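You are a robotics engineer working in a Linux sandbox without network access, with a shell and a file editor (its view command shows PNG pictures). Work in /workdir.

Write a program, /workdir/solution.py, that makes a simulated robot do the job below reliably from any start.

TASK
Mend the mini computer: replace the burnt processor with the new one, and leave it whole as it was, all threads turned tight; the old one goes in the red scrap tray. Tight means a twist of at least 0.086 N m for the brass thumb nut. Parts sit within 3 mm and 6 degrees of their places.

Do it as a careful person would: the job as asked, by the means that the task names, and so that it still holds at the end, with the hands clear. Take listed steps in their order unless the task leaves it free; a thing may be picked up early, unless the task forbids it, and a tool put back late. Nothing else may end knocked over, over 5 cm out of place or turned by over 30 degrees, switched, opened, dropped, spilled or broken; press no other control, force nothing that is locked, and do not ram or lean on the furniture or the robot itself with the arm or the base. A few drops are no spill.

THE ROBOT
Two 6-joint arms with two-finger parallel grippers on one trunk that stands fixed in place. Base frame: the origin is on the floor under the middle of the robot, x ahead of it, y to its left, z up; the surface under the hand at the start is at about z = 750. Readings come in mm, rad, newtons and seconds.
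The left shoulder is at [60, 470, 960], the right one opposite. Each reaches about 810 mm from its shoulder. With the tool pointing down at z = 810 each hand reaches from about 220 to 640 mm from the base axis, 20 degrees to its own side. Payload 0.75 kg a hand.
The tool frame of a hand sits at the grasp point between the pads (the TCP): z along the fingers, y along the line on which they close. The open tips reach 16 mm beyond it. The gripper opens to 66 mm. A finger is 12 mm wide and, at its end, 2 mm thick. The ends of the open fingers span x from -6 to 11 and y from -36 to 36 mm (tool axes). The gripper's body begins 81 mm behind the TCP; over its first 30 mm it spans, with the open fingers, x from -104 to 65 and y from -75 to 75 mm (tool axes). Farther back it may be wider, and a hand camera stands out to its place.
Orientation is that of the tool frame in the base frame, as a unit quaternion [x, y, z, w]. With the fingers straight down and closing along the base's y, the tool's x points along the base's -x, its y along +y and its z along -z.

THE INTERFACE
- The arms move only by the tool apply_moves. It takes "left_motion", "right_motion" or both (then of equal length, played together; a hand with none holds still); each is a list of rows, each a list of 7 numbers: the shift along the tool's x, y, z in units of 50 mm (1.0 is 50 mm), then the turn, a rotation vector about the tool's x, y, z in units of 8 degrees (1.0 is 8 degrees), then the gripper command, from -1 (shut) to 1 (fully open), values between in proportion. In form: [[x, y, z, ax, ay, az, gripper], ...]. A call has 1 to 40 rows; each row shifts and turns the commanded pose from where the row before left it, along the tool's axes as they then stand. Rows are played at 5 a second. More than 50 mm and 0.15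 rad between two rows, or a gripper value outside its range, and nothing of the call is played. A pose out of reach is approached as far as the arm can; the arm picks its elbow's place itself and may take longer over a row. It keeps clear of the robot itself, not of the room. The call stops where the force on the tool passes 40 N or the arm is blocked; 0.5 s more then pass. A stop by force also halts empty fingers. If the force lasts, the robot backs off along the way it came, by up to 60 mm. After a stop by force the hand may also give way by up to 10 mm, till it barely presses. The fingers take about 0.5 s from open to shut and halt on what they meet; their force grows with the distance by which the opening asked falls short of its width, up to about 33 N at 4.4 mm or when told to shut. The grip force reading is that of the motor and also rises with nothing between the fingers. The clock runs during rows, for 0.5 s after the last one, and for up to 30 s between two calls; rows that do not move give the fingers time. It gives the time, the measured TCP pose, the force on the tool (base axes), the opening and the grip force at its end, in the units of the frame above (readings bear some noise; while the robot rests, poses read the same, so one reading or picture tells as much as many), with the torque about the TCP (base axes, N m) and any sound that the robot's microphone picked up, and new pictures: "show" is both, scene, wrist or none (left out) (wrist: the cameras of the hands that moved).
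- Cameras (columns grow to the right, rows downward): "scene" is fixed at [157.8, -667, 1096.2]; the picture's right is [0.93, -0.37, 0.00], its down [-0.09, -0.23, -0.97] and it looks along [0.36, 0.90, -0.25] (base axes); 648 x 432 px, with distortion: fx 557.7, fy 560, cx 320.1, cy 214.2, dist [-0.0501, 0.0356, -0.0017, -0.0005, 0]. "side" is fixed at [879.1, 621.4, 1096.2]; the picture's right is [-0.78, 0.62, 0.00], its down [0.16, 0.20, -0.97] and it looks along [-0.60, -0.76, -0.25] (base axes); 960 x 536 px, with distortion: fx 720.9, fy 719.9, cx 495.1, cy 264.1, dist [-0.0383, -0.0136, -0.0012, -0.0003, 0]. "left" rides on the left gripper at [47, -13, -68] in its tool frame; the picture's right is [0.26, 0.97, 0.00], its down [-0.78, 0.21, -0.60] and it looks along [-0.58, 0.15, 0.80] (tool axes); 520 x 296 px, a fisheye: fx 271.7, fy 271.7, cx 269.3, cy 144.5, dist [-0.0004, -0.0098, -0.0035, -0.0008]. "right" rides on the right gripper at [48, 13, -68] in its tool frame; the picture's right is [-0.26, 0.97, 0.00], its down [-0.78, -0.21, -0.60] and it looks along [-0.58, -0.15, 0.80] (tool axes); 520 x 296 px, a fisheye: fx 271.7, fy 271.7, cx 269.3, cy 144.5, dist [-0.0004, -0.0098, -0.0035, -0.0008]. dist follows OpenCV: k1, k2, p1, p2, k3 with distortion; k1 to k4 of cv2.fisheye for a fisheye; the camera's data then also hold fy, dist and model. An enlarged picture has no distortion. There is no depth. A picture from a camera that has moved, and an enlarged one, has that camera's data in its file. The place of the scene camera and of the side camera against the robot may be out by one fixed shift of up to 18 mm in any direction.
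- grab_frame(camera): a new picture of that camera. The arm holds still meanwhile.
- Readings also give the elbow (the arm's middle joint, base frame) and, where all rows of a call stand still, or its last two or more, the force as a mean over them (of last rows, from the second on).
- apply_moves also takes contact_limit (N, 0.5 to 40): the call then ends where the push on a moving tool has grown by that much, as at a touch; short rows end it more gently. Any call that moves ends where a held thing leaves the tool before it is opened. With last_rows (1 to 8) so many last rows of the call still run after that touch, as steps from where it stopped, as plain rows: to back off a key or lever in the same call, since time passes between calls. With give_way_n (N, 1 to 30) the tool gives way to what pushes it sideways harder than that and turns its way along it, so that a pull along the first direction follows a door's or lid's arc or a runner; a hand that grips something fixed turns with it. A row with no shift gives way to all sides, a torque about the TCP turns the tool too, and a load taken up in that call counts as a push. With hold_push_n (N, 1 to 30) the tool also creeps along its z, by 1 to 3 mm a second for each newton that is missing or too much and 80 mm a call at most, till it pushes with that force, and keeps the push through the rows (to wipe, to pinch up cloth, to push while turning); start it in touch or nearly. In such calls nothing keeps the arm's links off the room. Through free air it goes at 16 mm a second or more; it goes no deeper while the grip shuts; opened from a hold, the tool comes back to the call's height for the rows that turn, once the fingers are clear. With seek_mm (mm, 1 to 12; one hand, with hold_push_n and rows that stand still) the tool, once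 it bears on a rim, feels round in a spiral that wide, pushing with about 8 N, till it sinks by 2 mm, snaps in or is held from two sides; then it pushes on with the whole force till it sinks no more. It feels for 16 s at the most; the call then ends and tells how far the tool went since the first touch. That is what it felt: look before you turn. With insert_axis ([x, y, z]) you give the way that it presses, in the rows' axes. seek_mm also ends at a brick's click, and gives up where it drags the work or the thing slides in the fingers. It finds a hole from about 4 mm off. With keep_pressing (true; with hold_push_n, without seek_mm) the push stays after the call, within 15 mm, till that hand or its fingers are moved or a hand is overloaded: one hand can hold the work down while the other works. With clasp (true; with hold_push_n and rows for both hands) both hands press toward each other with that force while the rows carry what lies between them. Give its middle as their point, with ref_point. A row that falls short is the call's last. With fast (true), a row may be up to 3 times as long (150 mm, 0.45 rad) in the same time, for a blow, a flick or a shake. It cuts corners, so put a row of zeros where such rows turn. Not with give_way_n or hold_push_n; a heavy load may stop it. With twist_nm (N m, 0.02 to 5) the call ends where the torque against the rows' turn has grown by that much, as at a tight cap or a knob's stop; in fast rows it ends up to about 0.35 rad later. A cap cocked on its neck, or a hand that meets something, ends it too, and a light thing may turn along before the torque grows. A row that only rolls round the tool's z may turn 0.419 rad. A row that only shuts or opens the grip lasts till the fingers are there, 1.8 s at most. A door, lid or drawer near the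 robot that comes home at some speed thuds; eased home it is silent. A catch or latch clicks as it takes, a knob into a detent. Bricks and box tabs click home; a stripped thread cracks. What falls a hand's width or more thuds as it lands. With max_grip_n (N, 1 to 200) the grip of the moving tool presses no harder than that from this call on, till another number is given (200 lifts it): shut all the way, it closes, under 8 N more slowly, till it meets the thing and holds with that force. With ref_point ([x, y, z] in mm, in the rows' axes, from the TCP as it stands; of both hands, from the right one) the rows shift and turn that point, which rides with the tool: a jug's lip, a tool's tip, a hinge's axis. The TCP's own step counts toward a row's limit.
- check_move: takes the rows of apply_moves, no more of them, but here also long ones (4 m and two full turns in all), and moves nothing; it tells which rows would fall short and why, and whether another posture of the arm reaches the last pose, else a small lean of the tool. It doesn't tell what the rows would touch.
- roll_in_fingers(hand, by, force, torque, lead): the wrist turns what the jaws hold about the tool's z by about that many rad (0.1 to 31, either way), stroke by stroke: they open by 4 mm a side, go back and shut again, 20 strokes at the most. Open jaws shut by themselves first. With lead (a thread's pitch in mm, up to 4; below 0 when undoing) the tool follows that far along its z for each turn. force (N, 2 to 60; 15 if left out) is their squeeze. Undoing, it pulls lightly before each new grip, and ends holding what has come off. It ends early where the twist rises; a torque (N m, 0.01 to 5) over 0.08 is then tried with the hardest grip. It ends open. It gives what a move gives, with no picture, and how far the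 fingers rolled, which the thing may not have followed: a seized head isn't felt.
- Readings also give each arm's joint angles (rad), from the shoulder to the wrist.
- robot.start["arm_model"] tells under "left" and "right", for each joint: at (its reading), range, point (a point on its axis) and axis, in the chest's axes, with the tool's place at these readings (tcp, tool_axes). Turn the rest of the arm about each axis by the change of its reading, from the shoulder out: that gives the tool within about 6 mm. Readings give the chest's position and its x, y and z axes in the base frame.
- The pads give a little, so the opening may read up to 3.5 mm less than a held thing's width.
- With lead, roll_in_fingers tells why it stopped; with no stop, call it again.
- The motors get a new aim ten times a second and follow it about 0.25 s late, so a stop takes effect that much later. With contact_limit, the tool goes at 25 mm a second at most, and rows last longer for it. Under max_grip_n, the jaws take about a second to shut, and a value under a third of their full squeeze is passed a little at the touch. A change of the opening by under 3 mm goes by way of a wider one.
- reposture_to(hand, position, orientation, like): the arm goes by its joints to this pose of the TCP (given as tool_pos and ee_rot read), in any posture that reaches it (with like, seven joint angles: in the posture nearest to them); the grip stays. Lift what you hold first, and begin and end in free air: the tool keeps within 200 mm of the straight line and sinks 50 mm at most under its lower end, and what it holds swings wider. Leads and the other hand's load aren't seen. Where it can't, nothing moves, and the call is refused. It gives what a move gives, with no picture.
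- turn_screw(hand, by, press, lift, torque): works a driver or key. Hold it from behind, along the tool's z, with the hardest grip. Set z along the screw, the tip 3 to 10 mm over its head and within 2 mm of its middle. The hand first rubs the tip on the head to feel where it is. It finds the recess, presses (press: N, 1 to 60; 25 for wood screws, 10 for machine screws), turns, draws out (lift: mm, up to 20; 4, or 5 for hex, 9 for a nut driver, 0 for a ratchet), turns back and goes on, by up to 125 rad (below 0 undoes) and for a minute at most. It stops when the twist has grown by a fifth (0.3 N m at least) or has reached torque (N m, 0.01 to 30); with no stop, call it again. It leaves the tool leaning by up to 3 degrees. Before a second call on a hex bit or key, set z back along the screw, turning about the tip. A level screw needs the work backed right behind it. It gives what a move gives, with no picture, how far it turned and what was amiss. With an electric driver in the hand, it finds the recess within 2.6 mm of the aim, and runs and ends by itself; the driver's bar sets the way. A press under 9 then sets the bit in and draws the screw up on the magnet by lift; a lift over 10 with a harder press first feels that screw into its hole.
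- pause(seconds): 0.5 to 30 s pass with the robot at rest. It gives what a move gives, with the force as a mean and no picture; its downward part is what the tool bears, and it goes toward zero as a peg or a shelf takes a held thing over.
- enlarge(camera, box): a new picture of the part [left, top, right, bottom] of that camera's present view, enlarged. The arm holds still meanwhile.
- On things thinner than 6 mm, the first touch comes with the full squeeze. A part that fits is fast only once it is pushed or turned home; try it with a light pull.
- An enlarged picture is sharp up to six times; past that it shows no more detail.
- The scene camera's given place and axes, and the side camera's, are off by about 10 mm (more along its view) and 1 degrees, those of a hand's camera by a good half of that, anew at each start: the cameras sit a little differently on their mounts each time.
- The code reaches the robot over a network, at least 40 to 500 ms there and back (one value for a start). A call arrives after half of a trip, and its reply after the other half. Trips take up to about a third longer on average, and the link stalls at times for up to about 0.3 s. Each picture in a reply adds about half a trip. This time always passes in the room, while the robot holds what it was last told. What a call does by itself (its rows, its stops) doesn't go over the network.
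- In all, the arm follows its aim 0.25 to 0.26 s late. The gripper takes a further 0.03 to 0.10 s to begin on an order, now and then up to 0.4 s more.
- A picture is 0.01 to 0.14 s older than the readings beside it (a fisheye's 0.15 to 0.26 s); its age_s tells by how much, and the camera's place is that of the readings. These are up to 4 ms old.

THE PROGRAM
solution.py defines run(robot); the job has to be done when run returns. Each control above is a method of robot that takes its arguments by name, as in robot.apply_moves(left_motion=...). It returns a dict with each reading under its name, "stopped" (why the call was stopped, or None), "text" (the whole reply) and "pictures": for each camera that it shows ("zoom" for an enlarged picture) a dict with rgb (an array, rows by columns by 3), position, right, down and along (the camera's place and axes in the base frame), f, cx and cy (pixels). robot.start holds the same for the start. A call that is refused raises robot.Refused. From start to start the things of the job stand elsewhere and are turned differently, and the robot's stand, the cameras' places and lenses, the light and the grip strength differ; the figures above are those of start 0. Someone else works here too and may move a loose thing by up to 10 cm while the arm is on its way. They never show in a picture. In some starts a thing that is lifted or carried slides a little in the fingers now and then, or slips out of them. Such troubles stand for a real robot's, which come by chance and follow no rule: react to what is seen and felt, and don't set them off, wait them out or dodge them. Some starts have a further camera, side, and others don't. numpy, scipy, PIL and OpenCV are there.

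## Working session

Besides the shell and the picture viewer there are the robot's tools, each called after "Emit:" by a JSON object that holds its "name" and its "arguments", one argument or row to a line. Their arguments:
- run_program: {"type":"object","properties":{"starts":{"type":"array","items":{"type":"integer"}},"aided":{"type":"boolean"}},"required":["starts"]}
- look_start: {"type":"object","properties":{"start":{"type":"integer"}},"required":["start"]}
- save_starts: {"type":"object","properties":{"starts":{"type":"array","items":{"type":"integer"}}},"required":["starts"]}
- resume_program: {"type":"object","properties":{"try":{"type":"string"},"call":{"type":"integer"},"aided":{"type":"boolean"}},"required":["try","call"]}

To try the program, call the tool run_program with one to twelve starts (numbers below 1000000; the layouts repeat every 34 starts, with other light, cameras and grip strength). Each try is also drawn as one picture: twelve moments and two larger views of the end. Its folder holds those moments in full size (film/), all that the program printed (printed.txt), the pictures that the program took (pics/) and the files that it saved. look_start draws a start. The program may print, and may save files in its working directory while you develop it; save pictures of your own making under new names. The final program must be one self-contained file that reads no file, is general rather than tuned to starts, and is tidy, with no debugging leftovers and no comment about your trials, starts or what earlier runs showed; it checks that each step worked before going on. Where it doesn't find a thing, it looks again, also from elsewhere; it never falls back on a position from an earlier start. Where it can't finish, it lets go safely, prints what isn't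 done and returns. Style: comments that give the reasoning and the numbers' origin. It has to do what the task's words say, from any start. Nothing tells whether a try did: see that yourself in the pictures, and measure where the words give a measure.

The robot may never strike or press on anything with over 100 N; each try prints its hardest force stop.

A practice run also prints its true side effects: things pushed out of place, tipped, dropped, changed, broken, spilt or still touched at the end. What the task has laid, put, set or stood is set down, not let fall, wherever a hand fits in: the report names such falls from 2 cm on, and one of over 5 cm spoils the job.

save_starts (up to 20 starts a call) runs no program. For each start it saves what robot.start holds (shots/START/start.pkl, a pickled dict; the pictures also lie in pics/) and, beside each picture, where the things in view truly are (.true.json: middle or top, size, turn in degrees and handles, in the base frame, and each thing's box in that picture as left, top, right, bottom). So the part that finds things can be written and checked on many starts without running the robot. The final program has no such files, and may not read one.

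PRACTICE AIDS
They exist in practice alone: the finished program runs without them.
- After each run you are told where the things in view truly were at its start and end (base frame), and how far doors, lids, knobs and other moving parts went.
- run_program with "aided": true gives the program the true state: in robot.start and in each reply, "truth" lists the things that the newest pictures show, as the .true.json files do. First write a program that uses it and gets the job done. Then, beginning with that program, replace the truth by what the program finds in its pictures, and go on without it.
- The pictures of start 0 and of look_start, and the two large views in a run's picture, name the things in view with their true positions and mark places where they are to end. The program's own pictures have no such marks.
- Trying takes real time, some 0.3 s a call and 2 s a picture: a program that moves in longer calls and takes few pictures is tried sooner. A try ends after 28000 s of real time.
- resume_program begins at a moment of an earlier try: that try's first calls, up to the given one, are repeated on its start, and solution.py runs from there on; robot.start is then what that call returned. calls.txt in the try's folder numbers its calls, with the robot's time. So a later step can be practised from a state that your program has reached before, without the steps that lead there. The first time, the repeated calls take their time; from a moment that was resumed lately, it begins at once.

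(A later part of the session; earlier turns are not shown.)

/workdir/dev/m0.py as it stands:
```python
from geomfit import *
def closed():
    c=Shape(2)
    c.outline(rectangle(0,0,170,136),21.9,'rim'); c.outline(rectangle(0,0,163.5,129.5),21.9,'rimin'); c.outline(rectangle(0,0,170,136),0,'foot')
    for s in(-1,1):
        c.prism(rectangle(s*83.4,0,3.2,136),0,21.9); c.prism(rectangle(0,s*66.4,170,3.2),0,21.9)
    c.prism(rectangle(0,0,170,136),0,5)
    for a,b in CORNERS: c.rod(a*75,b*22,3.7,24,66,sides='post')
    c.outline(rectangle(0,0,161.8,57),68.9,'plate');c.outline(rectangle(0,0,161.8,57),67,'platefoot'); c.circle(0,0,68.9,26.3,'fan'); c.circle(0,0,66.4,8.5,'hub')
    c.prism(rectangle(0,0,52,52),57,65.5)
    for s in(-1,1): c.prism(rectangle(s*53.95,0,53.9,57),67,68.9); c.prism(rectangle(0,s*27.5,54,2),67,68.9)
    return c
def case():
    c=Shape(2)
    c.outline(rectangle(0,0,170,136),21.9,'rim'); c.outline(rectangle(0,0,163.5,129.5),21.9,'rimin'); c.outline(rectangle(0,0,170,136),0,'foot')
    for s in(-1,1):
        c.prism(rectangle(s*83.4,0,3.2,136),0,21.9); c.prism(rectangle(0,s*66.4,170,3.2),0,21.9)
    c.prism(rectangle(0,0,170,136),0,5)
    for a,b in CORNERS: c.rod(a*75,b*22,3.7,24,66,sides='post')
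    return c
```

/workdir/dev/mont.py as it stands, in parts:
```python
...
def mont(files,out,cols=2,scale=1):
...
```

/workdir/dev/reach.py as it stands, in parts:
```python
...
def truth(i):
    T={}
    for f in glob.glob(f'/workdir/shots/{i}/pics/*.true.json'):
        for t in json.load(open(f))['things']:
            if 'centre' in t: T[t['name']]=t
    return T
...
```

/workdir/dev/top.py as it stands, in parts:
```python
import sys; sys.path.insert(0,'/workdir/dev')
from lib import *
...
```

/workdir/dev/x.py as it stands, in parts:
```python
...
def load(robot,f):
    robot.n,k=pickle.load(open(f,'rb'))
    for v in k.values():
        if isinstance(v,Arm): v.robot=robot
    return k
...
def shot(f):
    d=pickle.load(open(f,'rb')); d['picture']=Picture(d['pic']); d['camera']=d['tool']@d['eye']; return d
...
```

View /tmp/m.png

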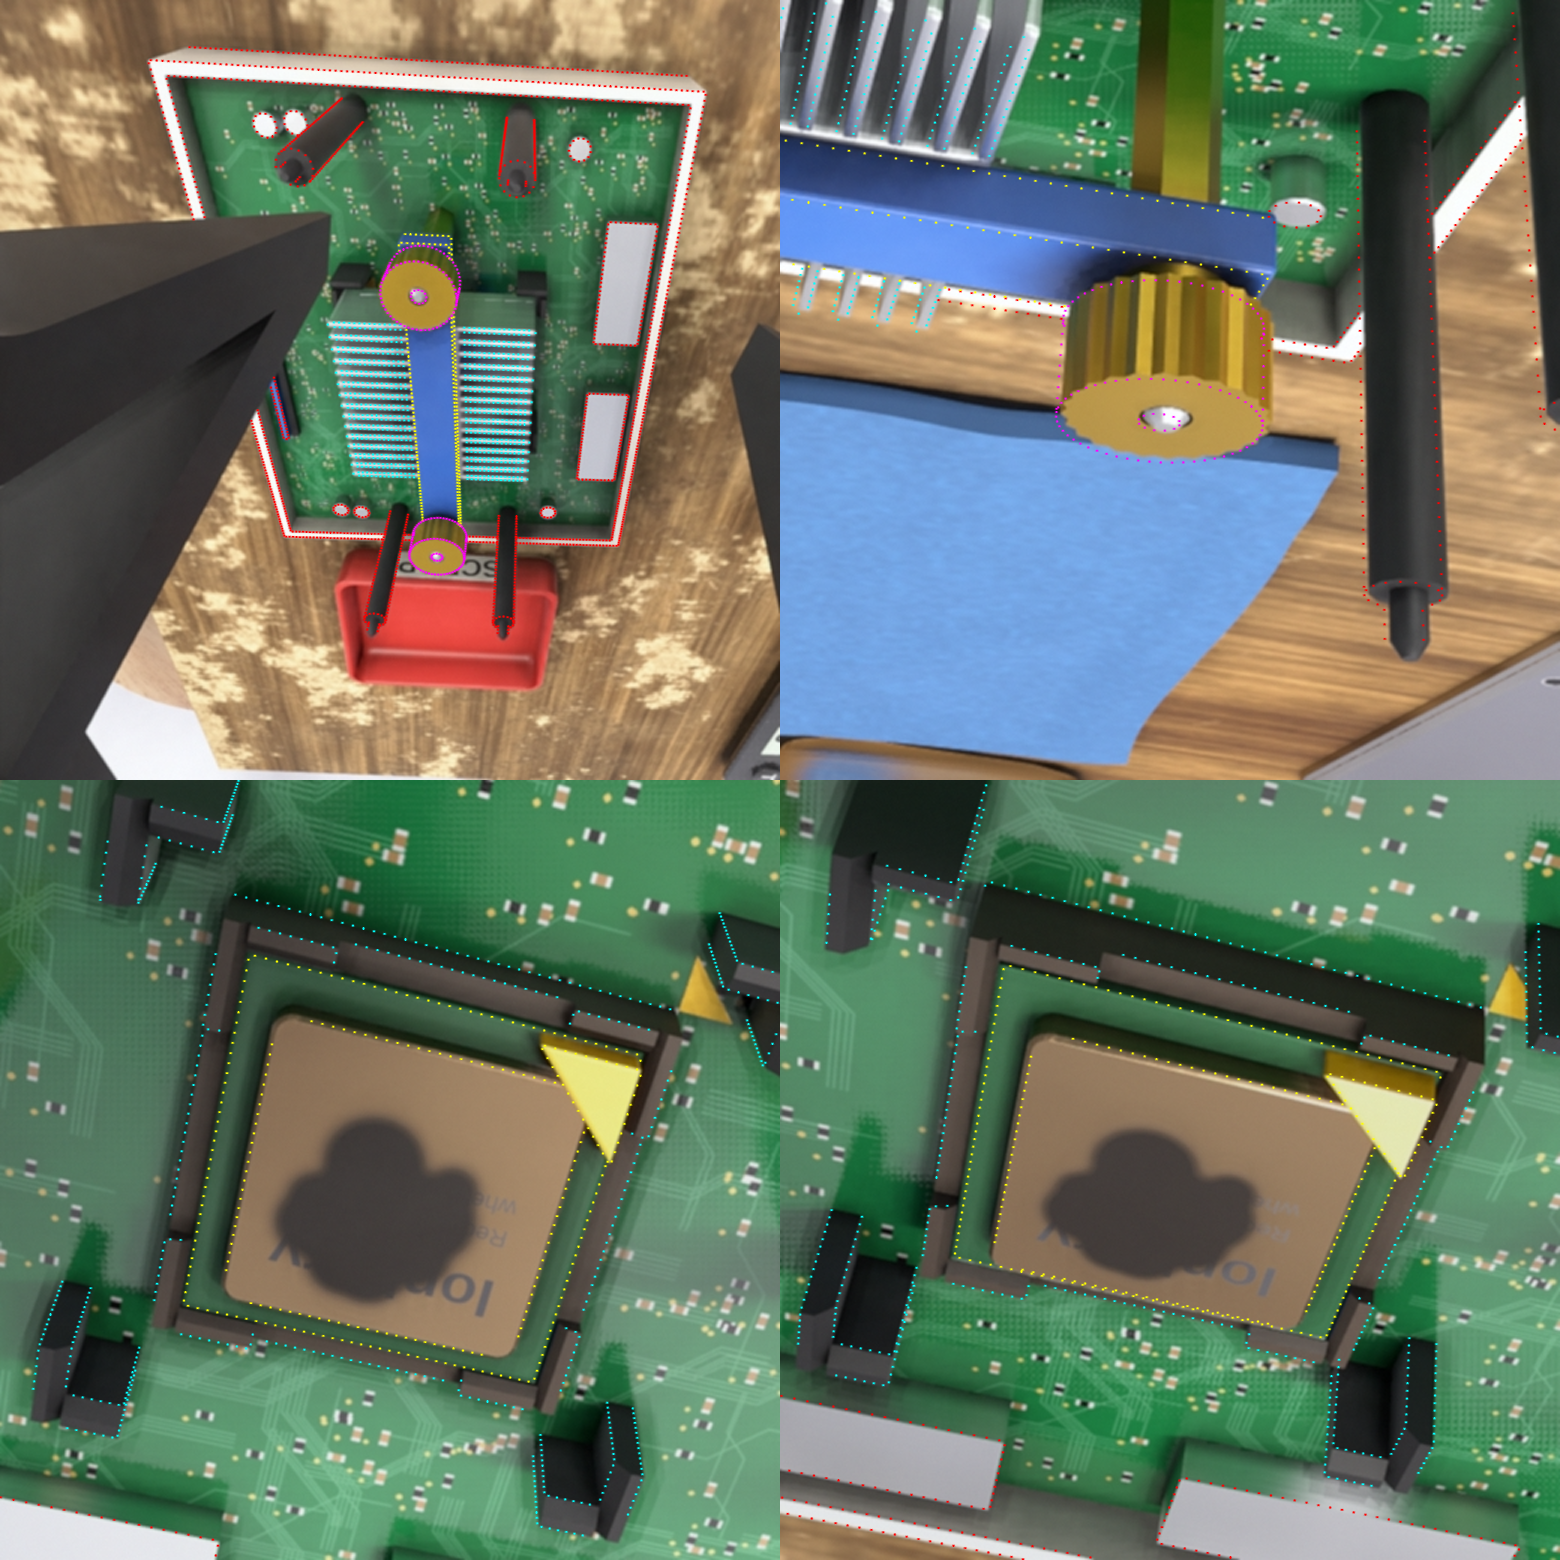

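```bash
cd /workdir; ls runs/015_start13/ runs/015_start13/pics | head -80; cat dev/mont.py; cat dev/reach.py; python - <<'E'
import json
d=json.load(open('/workdir/shots/13/pics/000_scene.true.json'))
print(json.dumps(d)[:5000])
E
```

```text
runs/015_start13/:
212_barheld.pkl
218_barparked.pkl
221_z.pkl
222_sink.pkl
224_z.pkl
227_sinkheld.pkl
229_sinkheld.pkl
231_sinkheld.pkl
233_sinkheld.pkl
235_sinkheld.pkl
241_sinkparked.pkl
244_z.pkl
245_socket.pkl
247_z.pkl
248_socket.pkl
250_z.pkl
251_socket.pkl
253_z.pkl
254_socket.pkl
256_new.pkl
258_new.pkl
260_new.pkl
calls.txt
film
film.png
log.txt
pics
printed.txt
solution.py
state_225.pkl
state_233.pkl
state_260.pkl

runs/015_start13/pics:
254_zoom.json
254_zoom.png
258_zoom.json
258_zoom.png
264_zoom.json
264_zoom.png
267_zoom.json
267_zoom.png
268_zoom.json
268_zoom.png
271_zoom.json
271_zoom.png
274_zoom.json
274_zoom.png
276_zoom.json
276_zoom.png
278_zoom.json
278_zoom.png
280_zoom.json
280_zoom.png
282_zoom.json
282_zoom.png
289_zoom.json
289_zoom.png
292_zoom.json
292_zoom.png
293_zoom.json
293_zoom.png
295_zoom.json
295_zoom.png
296_zoom.json
296_zoom.png
298_zoom.json
298_zoom.png
299_zoom.json
299_zoom.png
302_zoom.json
302_zoom.png
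303_zoom.json
303_zoom.png
305_zoom.json
305_zoom.png
307_zoom.json
307_zoom.png
309_zoom.json
import sys
from PIL import Image
def mont(files,out,cols=2,scale=1):
    ims=[Image.open(f).convert('RGB') if isinstance(f,str) else Image.fromarray(f) for f in files]
    ims=[i.resize((int(i.width*scale),int(i.height*scale)),Image.LANCZOS) for i in ims]
    w=max(i.width for i in ims); rows=[ims[k:k+cols] for k in range(0,len(ims),cols)]
    H=[max(i.height for i in r) for r in rows]
    M=Image.new('RGB',(w*cols,sum(H))); y=0
    for r,h in zip(rows,H):
        for k,i in enumerate(r): M.paste(i,(k*w,y))
        y+=h
    M.save(out)
if __name__=='__main__':
    mont(sys.argv[3:],'/tmp/m.png',int(sys.argv[1]),float(sys.argv[2]))
import json,glob,numpy as np
def truth(i):
    T={}
    for f in glob.glob(f'/workdir/shots/{i}/pics/*.true.json'):
        for t in json.load(open(f))['things']:
            if 'centre' in t: T[t['name']]=t
    return T
if __name__=='__main__':
  S={'L':np.array([60,470]),'R':np.array([60,-470])}
  for i in range(34):
    T=truth(i); c=np.array(T['opened mini computer']['centre'][:2]); y=np.radians(T['opened mini computer']['yaw']); u=np.array([np.cos(y),np.sin(y)])
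    f=lambda p:'%4d/%4d'%tuple(np.linalg.norm(np.array(p[:2])-S[k]) for k in 'LR')
    n1,n2=c+46*u,c-46*u
    best=lambda p:min(np.linalg.norm(np.array(p[:2])-S[k]) for k in 'LR')
    print('%2d'%i,c,'%4d'%np.degrees(y),'centre',f(c),' nutR',f(n1),' nutL',f(n2),' new',f(T['new processor']['centre']),' tray',f(T['red scrap tray']['centre']), ' best: %d %d %d'%(best(c),best(n1),best(n2)))
{"time_s": 0.0, "things": [{"name": "opened mini computer", "centre": [374.0, 102.0, 787.0], "size": [170.0, 136.0, 75.0], "yaw": -87.0, "tilt": 0, "foot_top_z": [750.0, 825.0], "box": [159, 194, 305, 321]}, {"name": "new processor", "centre": [400.0, 277.0, 764.0], "size": [38.0, 38.0, 4.0], "yaw": -118.0, "tilt": 0, "foot_top_z": [762.0, 766.0], "box": [110, 302, 140, 332]}, {"name": "finned heat sink", "centre": [374.0, 102.0, 786.0], "size": [56.0, 56.0, 22.0], "yaw": -87.0, "tilt": 0, "foot_top_z": [775.0, 797.0], "box": [212, 224, 259, 271]}, {"name": "blue clamp bar", "centre": [374.0, 102.0, 800.0], "size": [108.0, 12.0, 6.0], "yaw": -87.0, "tilt": 0, "foot_top_z": [797.0, 803.0]}, {"name": "fan bracket", "centre": [374.0, 102.0, 814.0], "size": [162.0, 57.0, 15.0], "yaw": -87.0, "tilt": 0, "foot_top_z": [807.0, 821.0], "box": [173, 192, 282, 275]}, {"name": "red scrap tray", "top": [378.0, -58.0, 754.0], "size": [88.0, 74.0], "yaw": -179.0}, {"name": "red scrap tray", "centre": [378.0, -58.0, 761.0], "size": [100.0, 85.0, 22.0], "yaw": -179.0, "tilt": 0, "foot_top_z": [750.0, 772.0], "box": [268, 174, 344, 233]}, {"name": "chip rest", "centre": [400.0, 277.0, 756.0], "size": [60.0, 60.0, 12.0], "yaw": -118.0, "tilt": 0, "foot_top_z": [750.0, 762.0], "box": [104, 299, 151, 346]}, {"name": "kitchen scale tare button", "centre": [584.0, -190.0, 769.0], "handles": [[584.0, -190.0, 771.0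]], "moves": "slides", "axis": [0.0, 0.0, -1.0], "now": -0.0, "shut_open": [0.0, 2.0], "box": [273, 112, 283, 119]}, {"name": "microfibre cloth", "centre": [613.0, 138.0, 753.0], "corners": [[708.0, 60.0, 753.0], [689.0, 236.0, 753.0], [512.0, 218.0, 753.0], [532.0, 42.0, 753.0]], "top_z": 755.0, "box": [67, 152, 202, 257]}, {"name": "kitchen scale", "centre": [670.0, -135.0, 759.0], "size": [170.0, 220.0, 18.0], "yaw": -90.0, "tilt": 0, "foot_top_z": [750.0, 768.0], "box": [164, 81, 293, 153]}]}
```

```bash
cd /workdir; python dev/reach.py; cat dev/top.py; python - <<'E'
import sys; sys.path.insert(0,'/workdir/dev')
from reach import *
import collections
c=collections.Counter()
for i in range(34):
    for n in truth(i): c[n]+=1
print(c)
for i in range(34):
    T=truth(i); C=np.array(T['opened mini computer']['centre'][:2])
    print(i,T['opened mini computer']['yaw'],'rest',np.array(T['chip rest']['centre'][:2])-C,T['chip rest']['yaw'],'tray',np.array(T['red scrap tray']['centre'][:2])-C,T['red scrap tray']['yaw'],[(n[:12],list(np.array(t['centre'][:2])-C)) for n,t in T.items() if not any(k in n for k in('computer','rest','tray','proc','sink','bar','bracket','button'))].__repr__().replace('np.float64',''))
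E
grep -a "proc" runs/015_start13/log.txt | tail -3 | cut -c1-900
```

```text
 0 [471.  51.]  -78 centre  586/ 663  nutR  626/ 635  nutL  548/ 693  new  410/ 834  tray  777/ 550  best: 586 626 548
 1 [419. -42.] -133 centre  625/ 558  nutR  636/ 512  nutL  617/ 604  new  448/ 709  tray  834/ 456  best: 558 512 604
 2 [469.  30.] -108 centre  600/ 645  nutR  624/ 603  nutL  579/ 689  new  441/ 741  tray  791/ 481  best: 600 603 579
 3 [452.  75.] -149 centre  556/ 671  nutR  547/ 629  nutL  569/ 713  new  404/ 807  tray  748/ 510  best: 556 547 569
 4 [425. 152.]  -79 centre  484/ 721  nutR  521/ 687  nutL  448/ 756  new  306/ 823  tray  637/ 542  best: 484 521 448
 5 [451. 179.]  -99 centre  487/ 757  nutR  510/ 715  nutL  467/ 800  new  348/ 893  tray  667/ 576  best: 487 510 467
 6 [441.  93.] -103 centre  535/ 679  nutR  561/ 637  nutL  513/ 722  new  371/ 839  tray  707/ 541  best: 535 561 513
 7 [461.  72.]  -98 centre  564/ 674  nutR  593/ 634  nutL  538/ 714  new  475/ 857  tray  777/ 550  best: 564 593 538
 8 [459. -49.]  -64 centre  654/ 580  nutR  699/ 565  nutL  609/ 597  new  491/ 752  tray  860/ 501  best: 580 565 597
 9 [329. 122.]  -91 centre  439/ 650  nutR  476/ 608  nutL  404/ 692  new  462/ 832  tray  680/ 505  best: 439 476 404
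10 [333.  13.]  -91 centre  532/ 554  nutR  571/ 514  nutL  493/ 595  new  426/ 733  tray  715/ 455  best: 532 514 493
11 [430.  44.]  -79 centre  564/ 633  nutR  604/ 602  nutL  524/ 665  new  465/ 794  tray  818/ 524  best: 564 602 524
12 [416.  42.]  -59 centre  556/ 623  nutR  602/ 605  nutL  511/ 644  new  470/ 793  tray  748/ 510  best: 556 602 511
13 [374. 102.]  -87 centre  483/ 652  nutR  521/ 613  nutL  448/ 692  new  390/ 820  tray  616/ 520  best: 483 521 448
14 [470.  63.] -106 centre  577/ 672  nutR  601/ 629  nutL  557/ 715  new  437/ 766  tray  748/ 510  best: 577 601 557
15 [475. -61.]  -96 centre  673/ 582  nutR  707/ 547  nutL  641/ 618  new  460/ 735  tray  860/ 501  best: 582 547 618
16 [426.  27.]  -85 centre  574/ 617  nutR  613/ 583  nutL  537/ 652  new  402/ 761  tray  748/ 510  best: 574 583 537
17 [468. -84.] -108 centre  688/ 561  nutR  715/ 521  nutL  662/ 602  new  451/ 704  tray  834/ 456  best: 561 521 602
18 [505.  96.] -123 centre  581/ 719  nutR  588/ 674  nutL  577/ 765  new  472/ 854  tray  737/ 580  best: 581 588 577
19 [505. -80.]  -58 centre  707/ 591  nutR  753/ 586  nutL  661/ 600  new  527/ 770  tray  860/ 501  best: 591 586 600
20 [479. 132.] -138 centre  538/ 733  nutR  532/ 688  nutL  547/ 778  new  394/ 888  tray  737/ 580  best: 538 532 547
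21 [444. 108.] -101 centre  527/ 693  nutR  553/ 651  nutL  504/ 736  new  383/ 889  tray  707/ 541  best: 527 553 504
22 [465.  97.]  -65 centre  550/ 696  nutR  593/ 675  nutL  508/ 720  new  445/ 821  tray  737/ 580  best: 550 593 508
23 [484. 129.]  -61 centre  544/ 733  nutR  586/ 715  nutL  501/ 754  new  392/ 862  tray  737/ 580  best: 544 586 501
24 [393.  19.] -101 centre  560/ 591  nutR  592/ 549  nutL  530/ 634  new  435/ 767  tray  767/ 440  best: 560 549 530
25 [400. -73.] -115 centre  640/ 522  nutR  666/ 478  nutL  616/ 567  new  487/ 679  tray  811/ 412  best: 522 478 567
26 [399. 137.] -132 centre  475/ 695  nutR  479/ 650  nutL  475/ 740  new  326/ 865  tray  680/ 505  best: 475 479 475
27 [430. 134.]  -85 centre  499/ 708  nutR  534/ 671  nutL  467/ 745  new  420/ 842  tray  680/ 505  best: 499 534 467
28 [450.  44.] -100 centre  577/ 645  nutR  606/ 604  nutL  550/ 686  new  416/ 804  tray  748/ 510  best: 577 604 550
29 [416. 131.]  -84 centre  491/ 698  nutR  527/ 662  nutL  457/ 735  new  273/ 873  tray  637/ 542  best: 491 527 457
30 [468.  41.]  -72 centre  592/ 653  nutR  633/ 629  nutL  550/ 680  new  434/ 809  tray  777/ 550  best: 592 629 550
31 [410. 211.]  -91 centre  435/ 765  nutR  463/ 724  nutL  410/ 807  new  574/ 844  tray  589/ 610  best: 435 463 410
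32 [361.  10.] -125 centre  549/ 566  nutR  568/ 520  nutL  534/ 612  new  426/ 733  tray  767/ 440  best: 549 520 534
33 [383. 124.]  -66 centre  473/ 676  nutR  517/ 649  nutL  430/ 705  new  294/ 839  tray  637/ 542  best: 473 517 430
import sys; sys.path.insert(0,'/workdir/dev')
from lib import *
import cv2
from mont import mont
def proj(p,P):
    T=campose(p); v=(P-T[:3,3])@T[:3,:3]
    if p.get('model')=='fisheye':
        r=np.hypot(v[...,0],v[...,1]); th=np.arctan2(r,v[...,2]); k=p['dist']; t2=th*th
        s=th*(1+t2*(k[0]+t2*(k[1]+t2*(k[2]+t2*k[3]))))/np.maximum(r,1e-9); x,y=v[...,0]*s,v[...,1]*s; bad=th>1.3
    else:
        x,y=v[...,0]/v[...,2],v[...,1]/v[...,2]; bad=(v[...,2]<=0)
        if 'dist' in p:
            k=p['dist']; r2=x*x+y*y; s=1+k[0]*r2+k[1]*r2*r2; bad|=r2>1
            x,y=x*s+2*k[2]*x*y+k[3]*(r2+2*x*x),y*s+k[2]*(r2+2*y*y)+2*k[3]*x*y
    u=np.stack([x*p['f']+p['cx'],y*p.get('fy',p['f'])+p['cy']],-1); u[bad]=-99
    return u
def top(p,z=750,res=2.5,x=(180,780),y=(-420,580)):
    X,Y=np.meshgrid(np.arange(x[1],x[0],-res),np.arange(y[1],y[0],-res),indexing='ij')
    u=proj(p,np.stack([X,Y,np.full_like(X,z)],-1)).astype(np.float32)
    return cv2.remap(p['rgb'],u[...,0],u[...,1],cv2.INTER_LINEAR)
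if __name__=='__main__':
    ims=[]
    for i in range(int(sys.argv[1]),int(sys.argv[2])):
        s=pickle.load(open(f'/workdir/shots/{i}/start.pkl','rb')); P=s['pictures']
        c=sorted(['scene','side'],key=lambda c:-P[c]['position'][2])
        a,b=top(P[c[0]]),top(P[c[1]]); m=a.sum(2)==0; a[m]=b[m]
        for sy in (470,-470): cv2.circle(a,(int((580-sy)/2.5),int((780-60)/2.5)),int(590/2.5),(255,255,0),1)
        cv2.putText(a,str(i),(5,20),0,.7,(0,255,255),2); ims.append(a)
    mont(ims,'/tmp/m.png',4)
Counter({'opened mini computer': 34, 'new processor': 34, 'finned heat sink': 34, 'blue clamp bar': 34, 'fan bracket': 34, 'chip rest': 34, 'red scrap tray': 34, 'kitchen scale tare button': 26, 'microfibre cloth': 20, 'kitchen scale': 16, 'brass thumb nut': 13, 'laptop bottom cover': 7, 'steel screw dish': 2, 'tools drawer': 1, 'marker pen': 1})
0 -78.0 rest [-47. 230.] -105.0 tray [  44. -211.] -90.0 [('brass thumb ', [(-10.0), (45.0)]), ('microfibre c', [(242.0), (87.0)])]
1 -133.0 rest [-34. 203.] -116.0 tray [  46. -218.] -90.0 [('brass thumb ', [(31.0), (34.0)]), ('microfibre c', [(244.0), (80.0)])]
2 -108.0 rest [-69. 159.] -74.0 tray [  -4. -240.] -90.0 [('brass thumb ', [(-14.0), (-44.0)]), ('microfibre c', [(194.0), (58.0)])]
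3 -149.0 rest [-46. 185.] -79.0 tray [  13. -235.] -90.0 [('brass thumb ', [(-39.0), (-24.0)]), ('tools drawer', [(42.0), (-65.0)]), ('kitchen scal', [(268.0), (-210.0)])]
4 -79.0 rest [-103.  159.] -119.0 tray [ -10. -212.] -90.0 [('microfibre c', [(188.0), (86.0)]), ('kitchen scal', [(245.0), (-187.0)]), ('laptop botto', [(185.0), (391.0)])]
5 -99.0 rest [-60. 181.] -91.0 tray [  14. -239.] -90.0 [('brass thumb ', [(-7.0), (-45.0)]), ('kitchen scal', [(269.0), (-214.0)]), ('microfibre c', [(212.0), (59.0)])]
6 -103.0 rest [-50. 209.] -92.0 tray [  24. -203.] -90.0 []
7 -98.0 rest [ 31. 199.] -58.0 tray [  54. -232.] -90.0 []
8 -64.0 rest [ -8. 222.] -83.0 tray [  56. -211.] -90.0 [('brass thumb ', [(20.0), (-42.0)]), ('kitchen scal', [(311.0), (-186.0)])]
9 -91.0 rest [141. 133.] -84.0 tray [  86. -232.] -90.0 [('laptop botto', [(281.0), (371.0)]), ('microfibre c', [(284.0), (66.0)]), ('kitchen scal', [(341.0), (-207.0)])]
10 -91.0 rest [ 48. 176.] -109.0 tray [  63. -175.] -174.0 [('brass thumb ', [(1.0), (46.0)]), ('kitchen scal', [(337.0), (-248.0)]), ('microfibre c', [(280.0), (25.0)]), ('laptop botto', [(277.0), (330.0)])]
11 -79.0 rest [ 23. 176.] -105.0 tray [  85. -254.] -90.0 [('microfibre c', [(283.0), (44.0)])]
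12 -60.0 rest [ 41. 175.] -101.0 tray [  49. -202.] -90.0 [('microfibre c', [(247.0), (96.0)])]
13 -87.0 rest [ 26. 175.] -118.0 tray [   4. -160.] -179.0 [('microfibre c', [(239.0), (36.0)]), ('kitchen scal', [(296.0), (-237.0)])]
14 -106.0 rest [-58. 148.] -94.0 tray [  -5. -223.] -90.0 [('microfibre c', [(193.0), (75.0)]), ('kitchen scal', [(250.0), (-198.0)]), ('laptop botto', [(190.0), (380.0)])]
15 -96.0 rest [-61. 236.] -121.0 tray [  40. -199.] -90.0 [('microfibre c', [(238.0), (99.0)])]
16 -85.0 rest [-49. 195.] -60.0 tray [  39. -187.] -90.0 []
17 -108.0 rest [-84. 240.] -120.0 tray [  -3. -176.] -90.0 [('kitchen scal', [(252.0), (-151.0)])]
18 -123.0 rest [-17. 174.] -109.0 tray [  10. -206.] -90.0 [('microfibre c', [(208.0), (92.0)])]
19 -58.0 rest [-13. 248.] -55.0 tray [  10. -180.] -90.0 [('brass thumb ', [(25.0), (-39.0)]), ('microfibre c', [(208.0), (118.0)])]
20 -138.0 rest [-48. 205.] -118.0 tray [  36. -242.] -90.0 []
21 -101.0 rest [-22. 234.] -102.0 tray [  21. -218.] -90.0 [('kitchen scal', [(276.0), (-193.0)])]
22 -65.0 rest [-16. 156.] -93.0 tray [  50. -207.] -90.0 [('brass thumb ', [(19.0), (-42.0)])]
23 -61.0 rest [-64. 185.] -119.0 tray [  31. -239.] -90.0 [('brass thumb ', [(-22.0), (41.0)]), ('marker pen', [(-24.0), (-139.0)])]
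24 -101.0 rest [ 18. 194.] -105.0 tray [  22. -229.] -90.0 [('kitchen scal', [(277.0), (-204.0)])]
25 -115.0 rest [ -2. 192.] -75.0 tray [  15. -187.] -90.0 [('microfibre c', [(213.0), (111.0)]), ('laptop botto', [(210.0), (416.0)])]
26 -132.0 rest [-39. 205.] -79.0 tray [  16. -247.] -90.0 [('brass thumb ', [(-31.0), (-34.0)]), ('kitchen scal', [(271.0), (-222.0)]), ('microfibre c', [(214.0), (51.0)])]
27 -85.0 rest [  7. 150.] -94.0 tray [ -15. -244.] -90.0 [('brass thumb ', [(-4.0), (46.0)]), ('kitchen scal', [(240.0), (-219.0)]), ('microfibre c', [(183.0), (54.0)])]
28 -100.0 rest [-35. 208.] -90.0 tray [  15. -204.] -90.0 [('kitchen scal', [(270.0), (-179.0)])]
29 -84.0 rest [-103.  235.] -79.0 tray [  -1. -191.] -90.0 [('microfibre c', [(197.0), (107.0)]), ('kitchen scal', [(254.0), (-166.0)]), ('laptop botto', [(194.0), (412.0)]), ('steel screw ', [(334.0), (169.0)])]
30 -72.0 rest [-34. 207.] -119.0 tray [  47. -201.] -90.0 []
31 -91.0 rest [159.  -7.] -106.0 tray [  23. -198.] 40.0 []
32 -125.0 rest [ 20. 179.] -107.0 tray [  54. -220.] -90.0 [('brass thumb ', [(-27.0), (-38.0)]), ('microfibre c', [(252.0), (78.0)])]
33 -66.0 rest [-64. 205.] -94.0 tray [  32. -184.] -90.0 [('microfibre c', [(230.0), (114.0)]), ('laptop botto', [(227.0), (419.0)]), ('kitchen scal', [(287.0), (-159.0)]), ('steel screw ', [(367.0), (176.0)])]
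[('opened mi', [375.0, 100.0, 787.0], -89.0, 0), ('new proce', [400.0, 277.0, 764.0], -118.0, 0), ('finned he', [374.0, 98.0, 805.0], -89.0, 0)]
[('opened mi', [375.0, 100.0, 787.0], -89.0, 0), ('new proce', [400.0, 277.0, 764.0], -118.0, 0), ('finned he', [374.0, 101.0, 847.0], -89.0, 0), ('burnt pro', [375.0, 100.0, 773.0], -89.0, 0)]
[{'name': 'new processor', 'centre': [400.0, 277.0, 764.0], 'size': [38.0, 38.0, 4.0], 'yaw': -118.0, 'tilt': 0, 'foot_top_z': [762.0, 766.0]}, {'name': 'burnt processor', 'centre': [375.0, 100.0, 773.0], 'size': [38.0, 38.0, 4.0], 'yaw': -89.0, 'tilt': 0, 'foot_top_z': [771.0, 775.0]}]
```

```bash
cd /workdir
ls runs/009_start13/*.pkl runs/010_start13/*.pkl runs/014_start13/*.pkl | xargs -n1 basename | tr '\n' ' '
python - <<'E'
import sys; sys.path.insert(0,'/workdir/dev')
from x import *
fs=['/workdir/runs/015_start13/%s.pkl'%n for n in('256_new','258_new','260_new','212_barheld','218_barparked','222_sink','233_sinkheld','241_sinkparked','244_z')]
mont([shot(f)['picture'].rgb for f in fs],'/tmp/m.png',3)
E
```

```text
003_fingers.pkl 006_z.pkl 008_z.pkl 010_z.pkl 012_z.pkl 014_z.pkl 016_z.pkl 018_z.pkl 020_z.pkl 022_z.pkl 024_z.pkl 026_z.pkl 028_z.pkl 030_z.pkl 033_held.pkl 035_held.pkl 037_held.pkl 039_held.pkl state_030.pkl state_039.pkl 041_park.pkl 048_parked.pkl 050_parked.pkl 052_stack.pkl 053_nut.pkl 055_stack.pkl 056_nut.pkl 058_stack.pkl 059_nut.pkl 061_stack.pkl 062_nut.pkl 064_stack.pkl 065_nut.pkl 067_stack.pkl 068_nut.pkl 070_stack.pkl 071_nut.pkl state_071.pkl 116_z.pkl 118_z.pkl 121_nutheld.pkl 123_nutheld.pkl 125_nutheld.pkl 127_nutheld.pkl 129_nutheld.pkl 131_nutheld.pkl 137_nutparked.pkl 141_z.pkl 143_z.pkl 145_z.pkl 152_z.pkl 158_z.pkl 164_z.pkl 171_z.pkl 172_z.pkl 174_z.pkl 177_nutheld.pkl 179_nutheld.pkl 181_nutheld.pkl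 183_nutheld.pkl 185_nutheld.pkl 187_nutheld.pkl 193_nutparked.pkl 195_z.pkl 197_z.pkl 198_stud.pkl 201_barheld.pkl 203_barheld.pkl 205_barheld.pkl 207_barheld.pkl 209_barheld.pkl state_129.pkl state_137.pkl state_185.pkl state_193.pkl state_199.pkl state_209.pkl 
```

View /tmp/m.png

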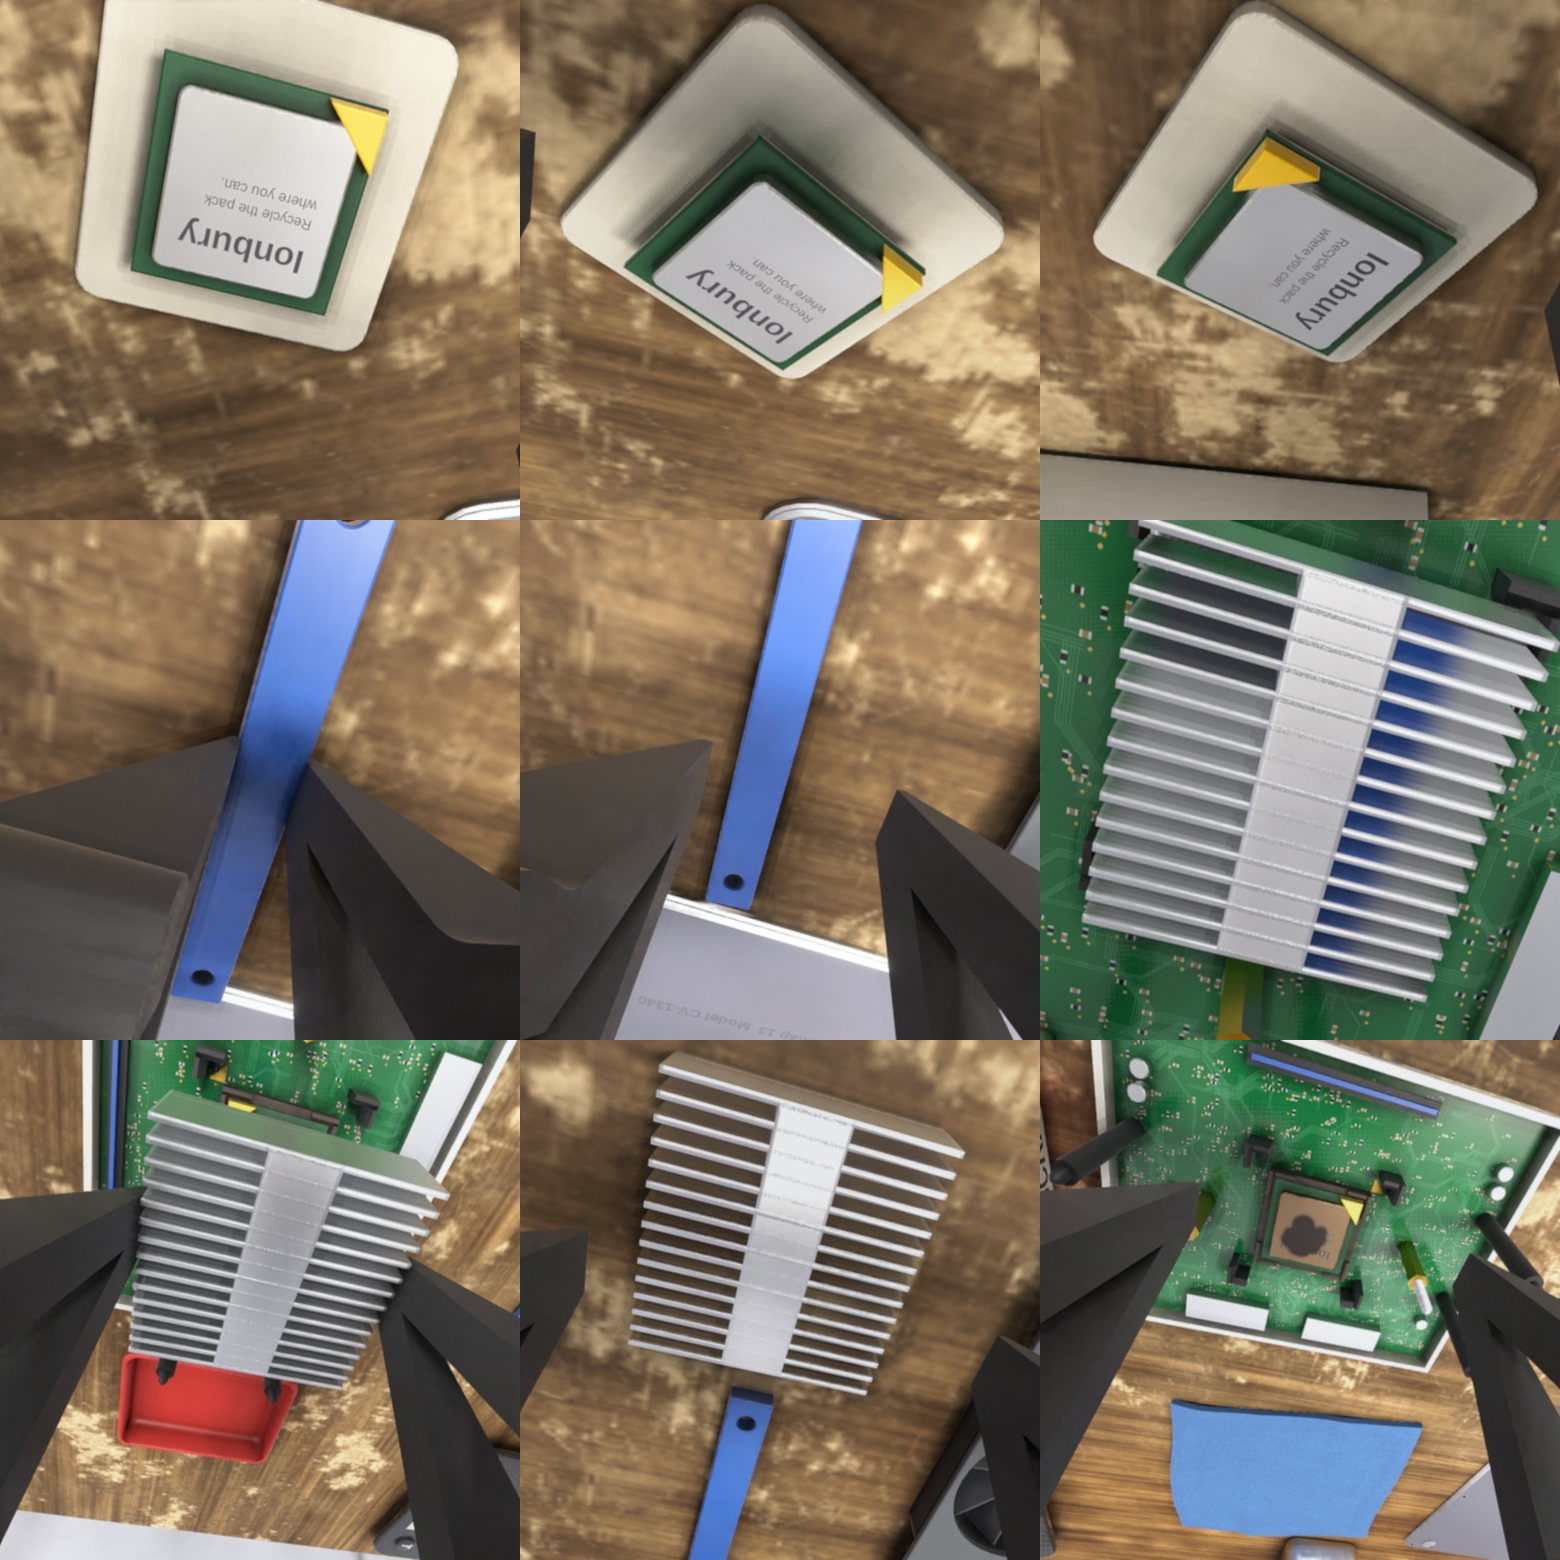

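```bash
cd /workdir; python - <<'E'
import sys; sys.path.insert(0,'/workdir/dev')
from x import *
fs=['/workdir/runs/%s.pkl'%n for n in('009_start13/010_z','009_start13/026_z','009_start13/033_held','009_start13/037_held','010_start13/048_parked','010_start13/050_parked','014_start13/198_stud','014_start13/127_nutheld','014_start13/205_barheld')]
mont([shot(f)['picture'].rgb for f in fs],'/tmp/m.png',3)
E
```

```text
(no output)
```

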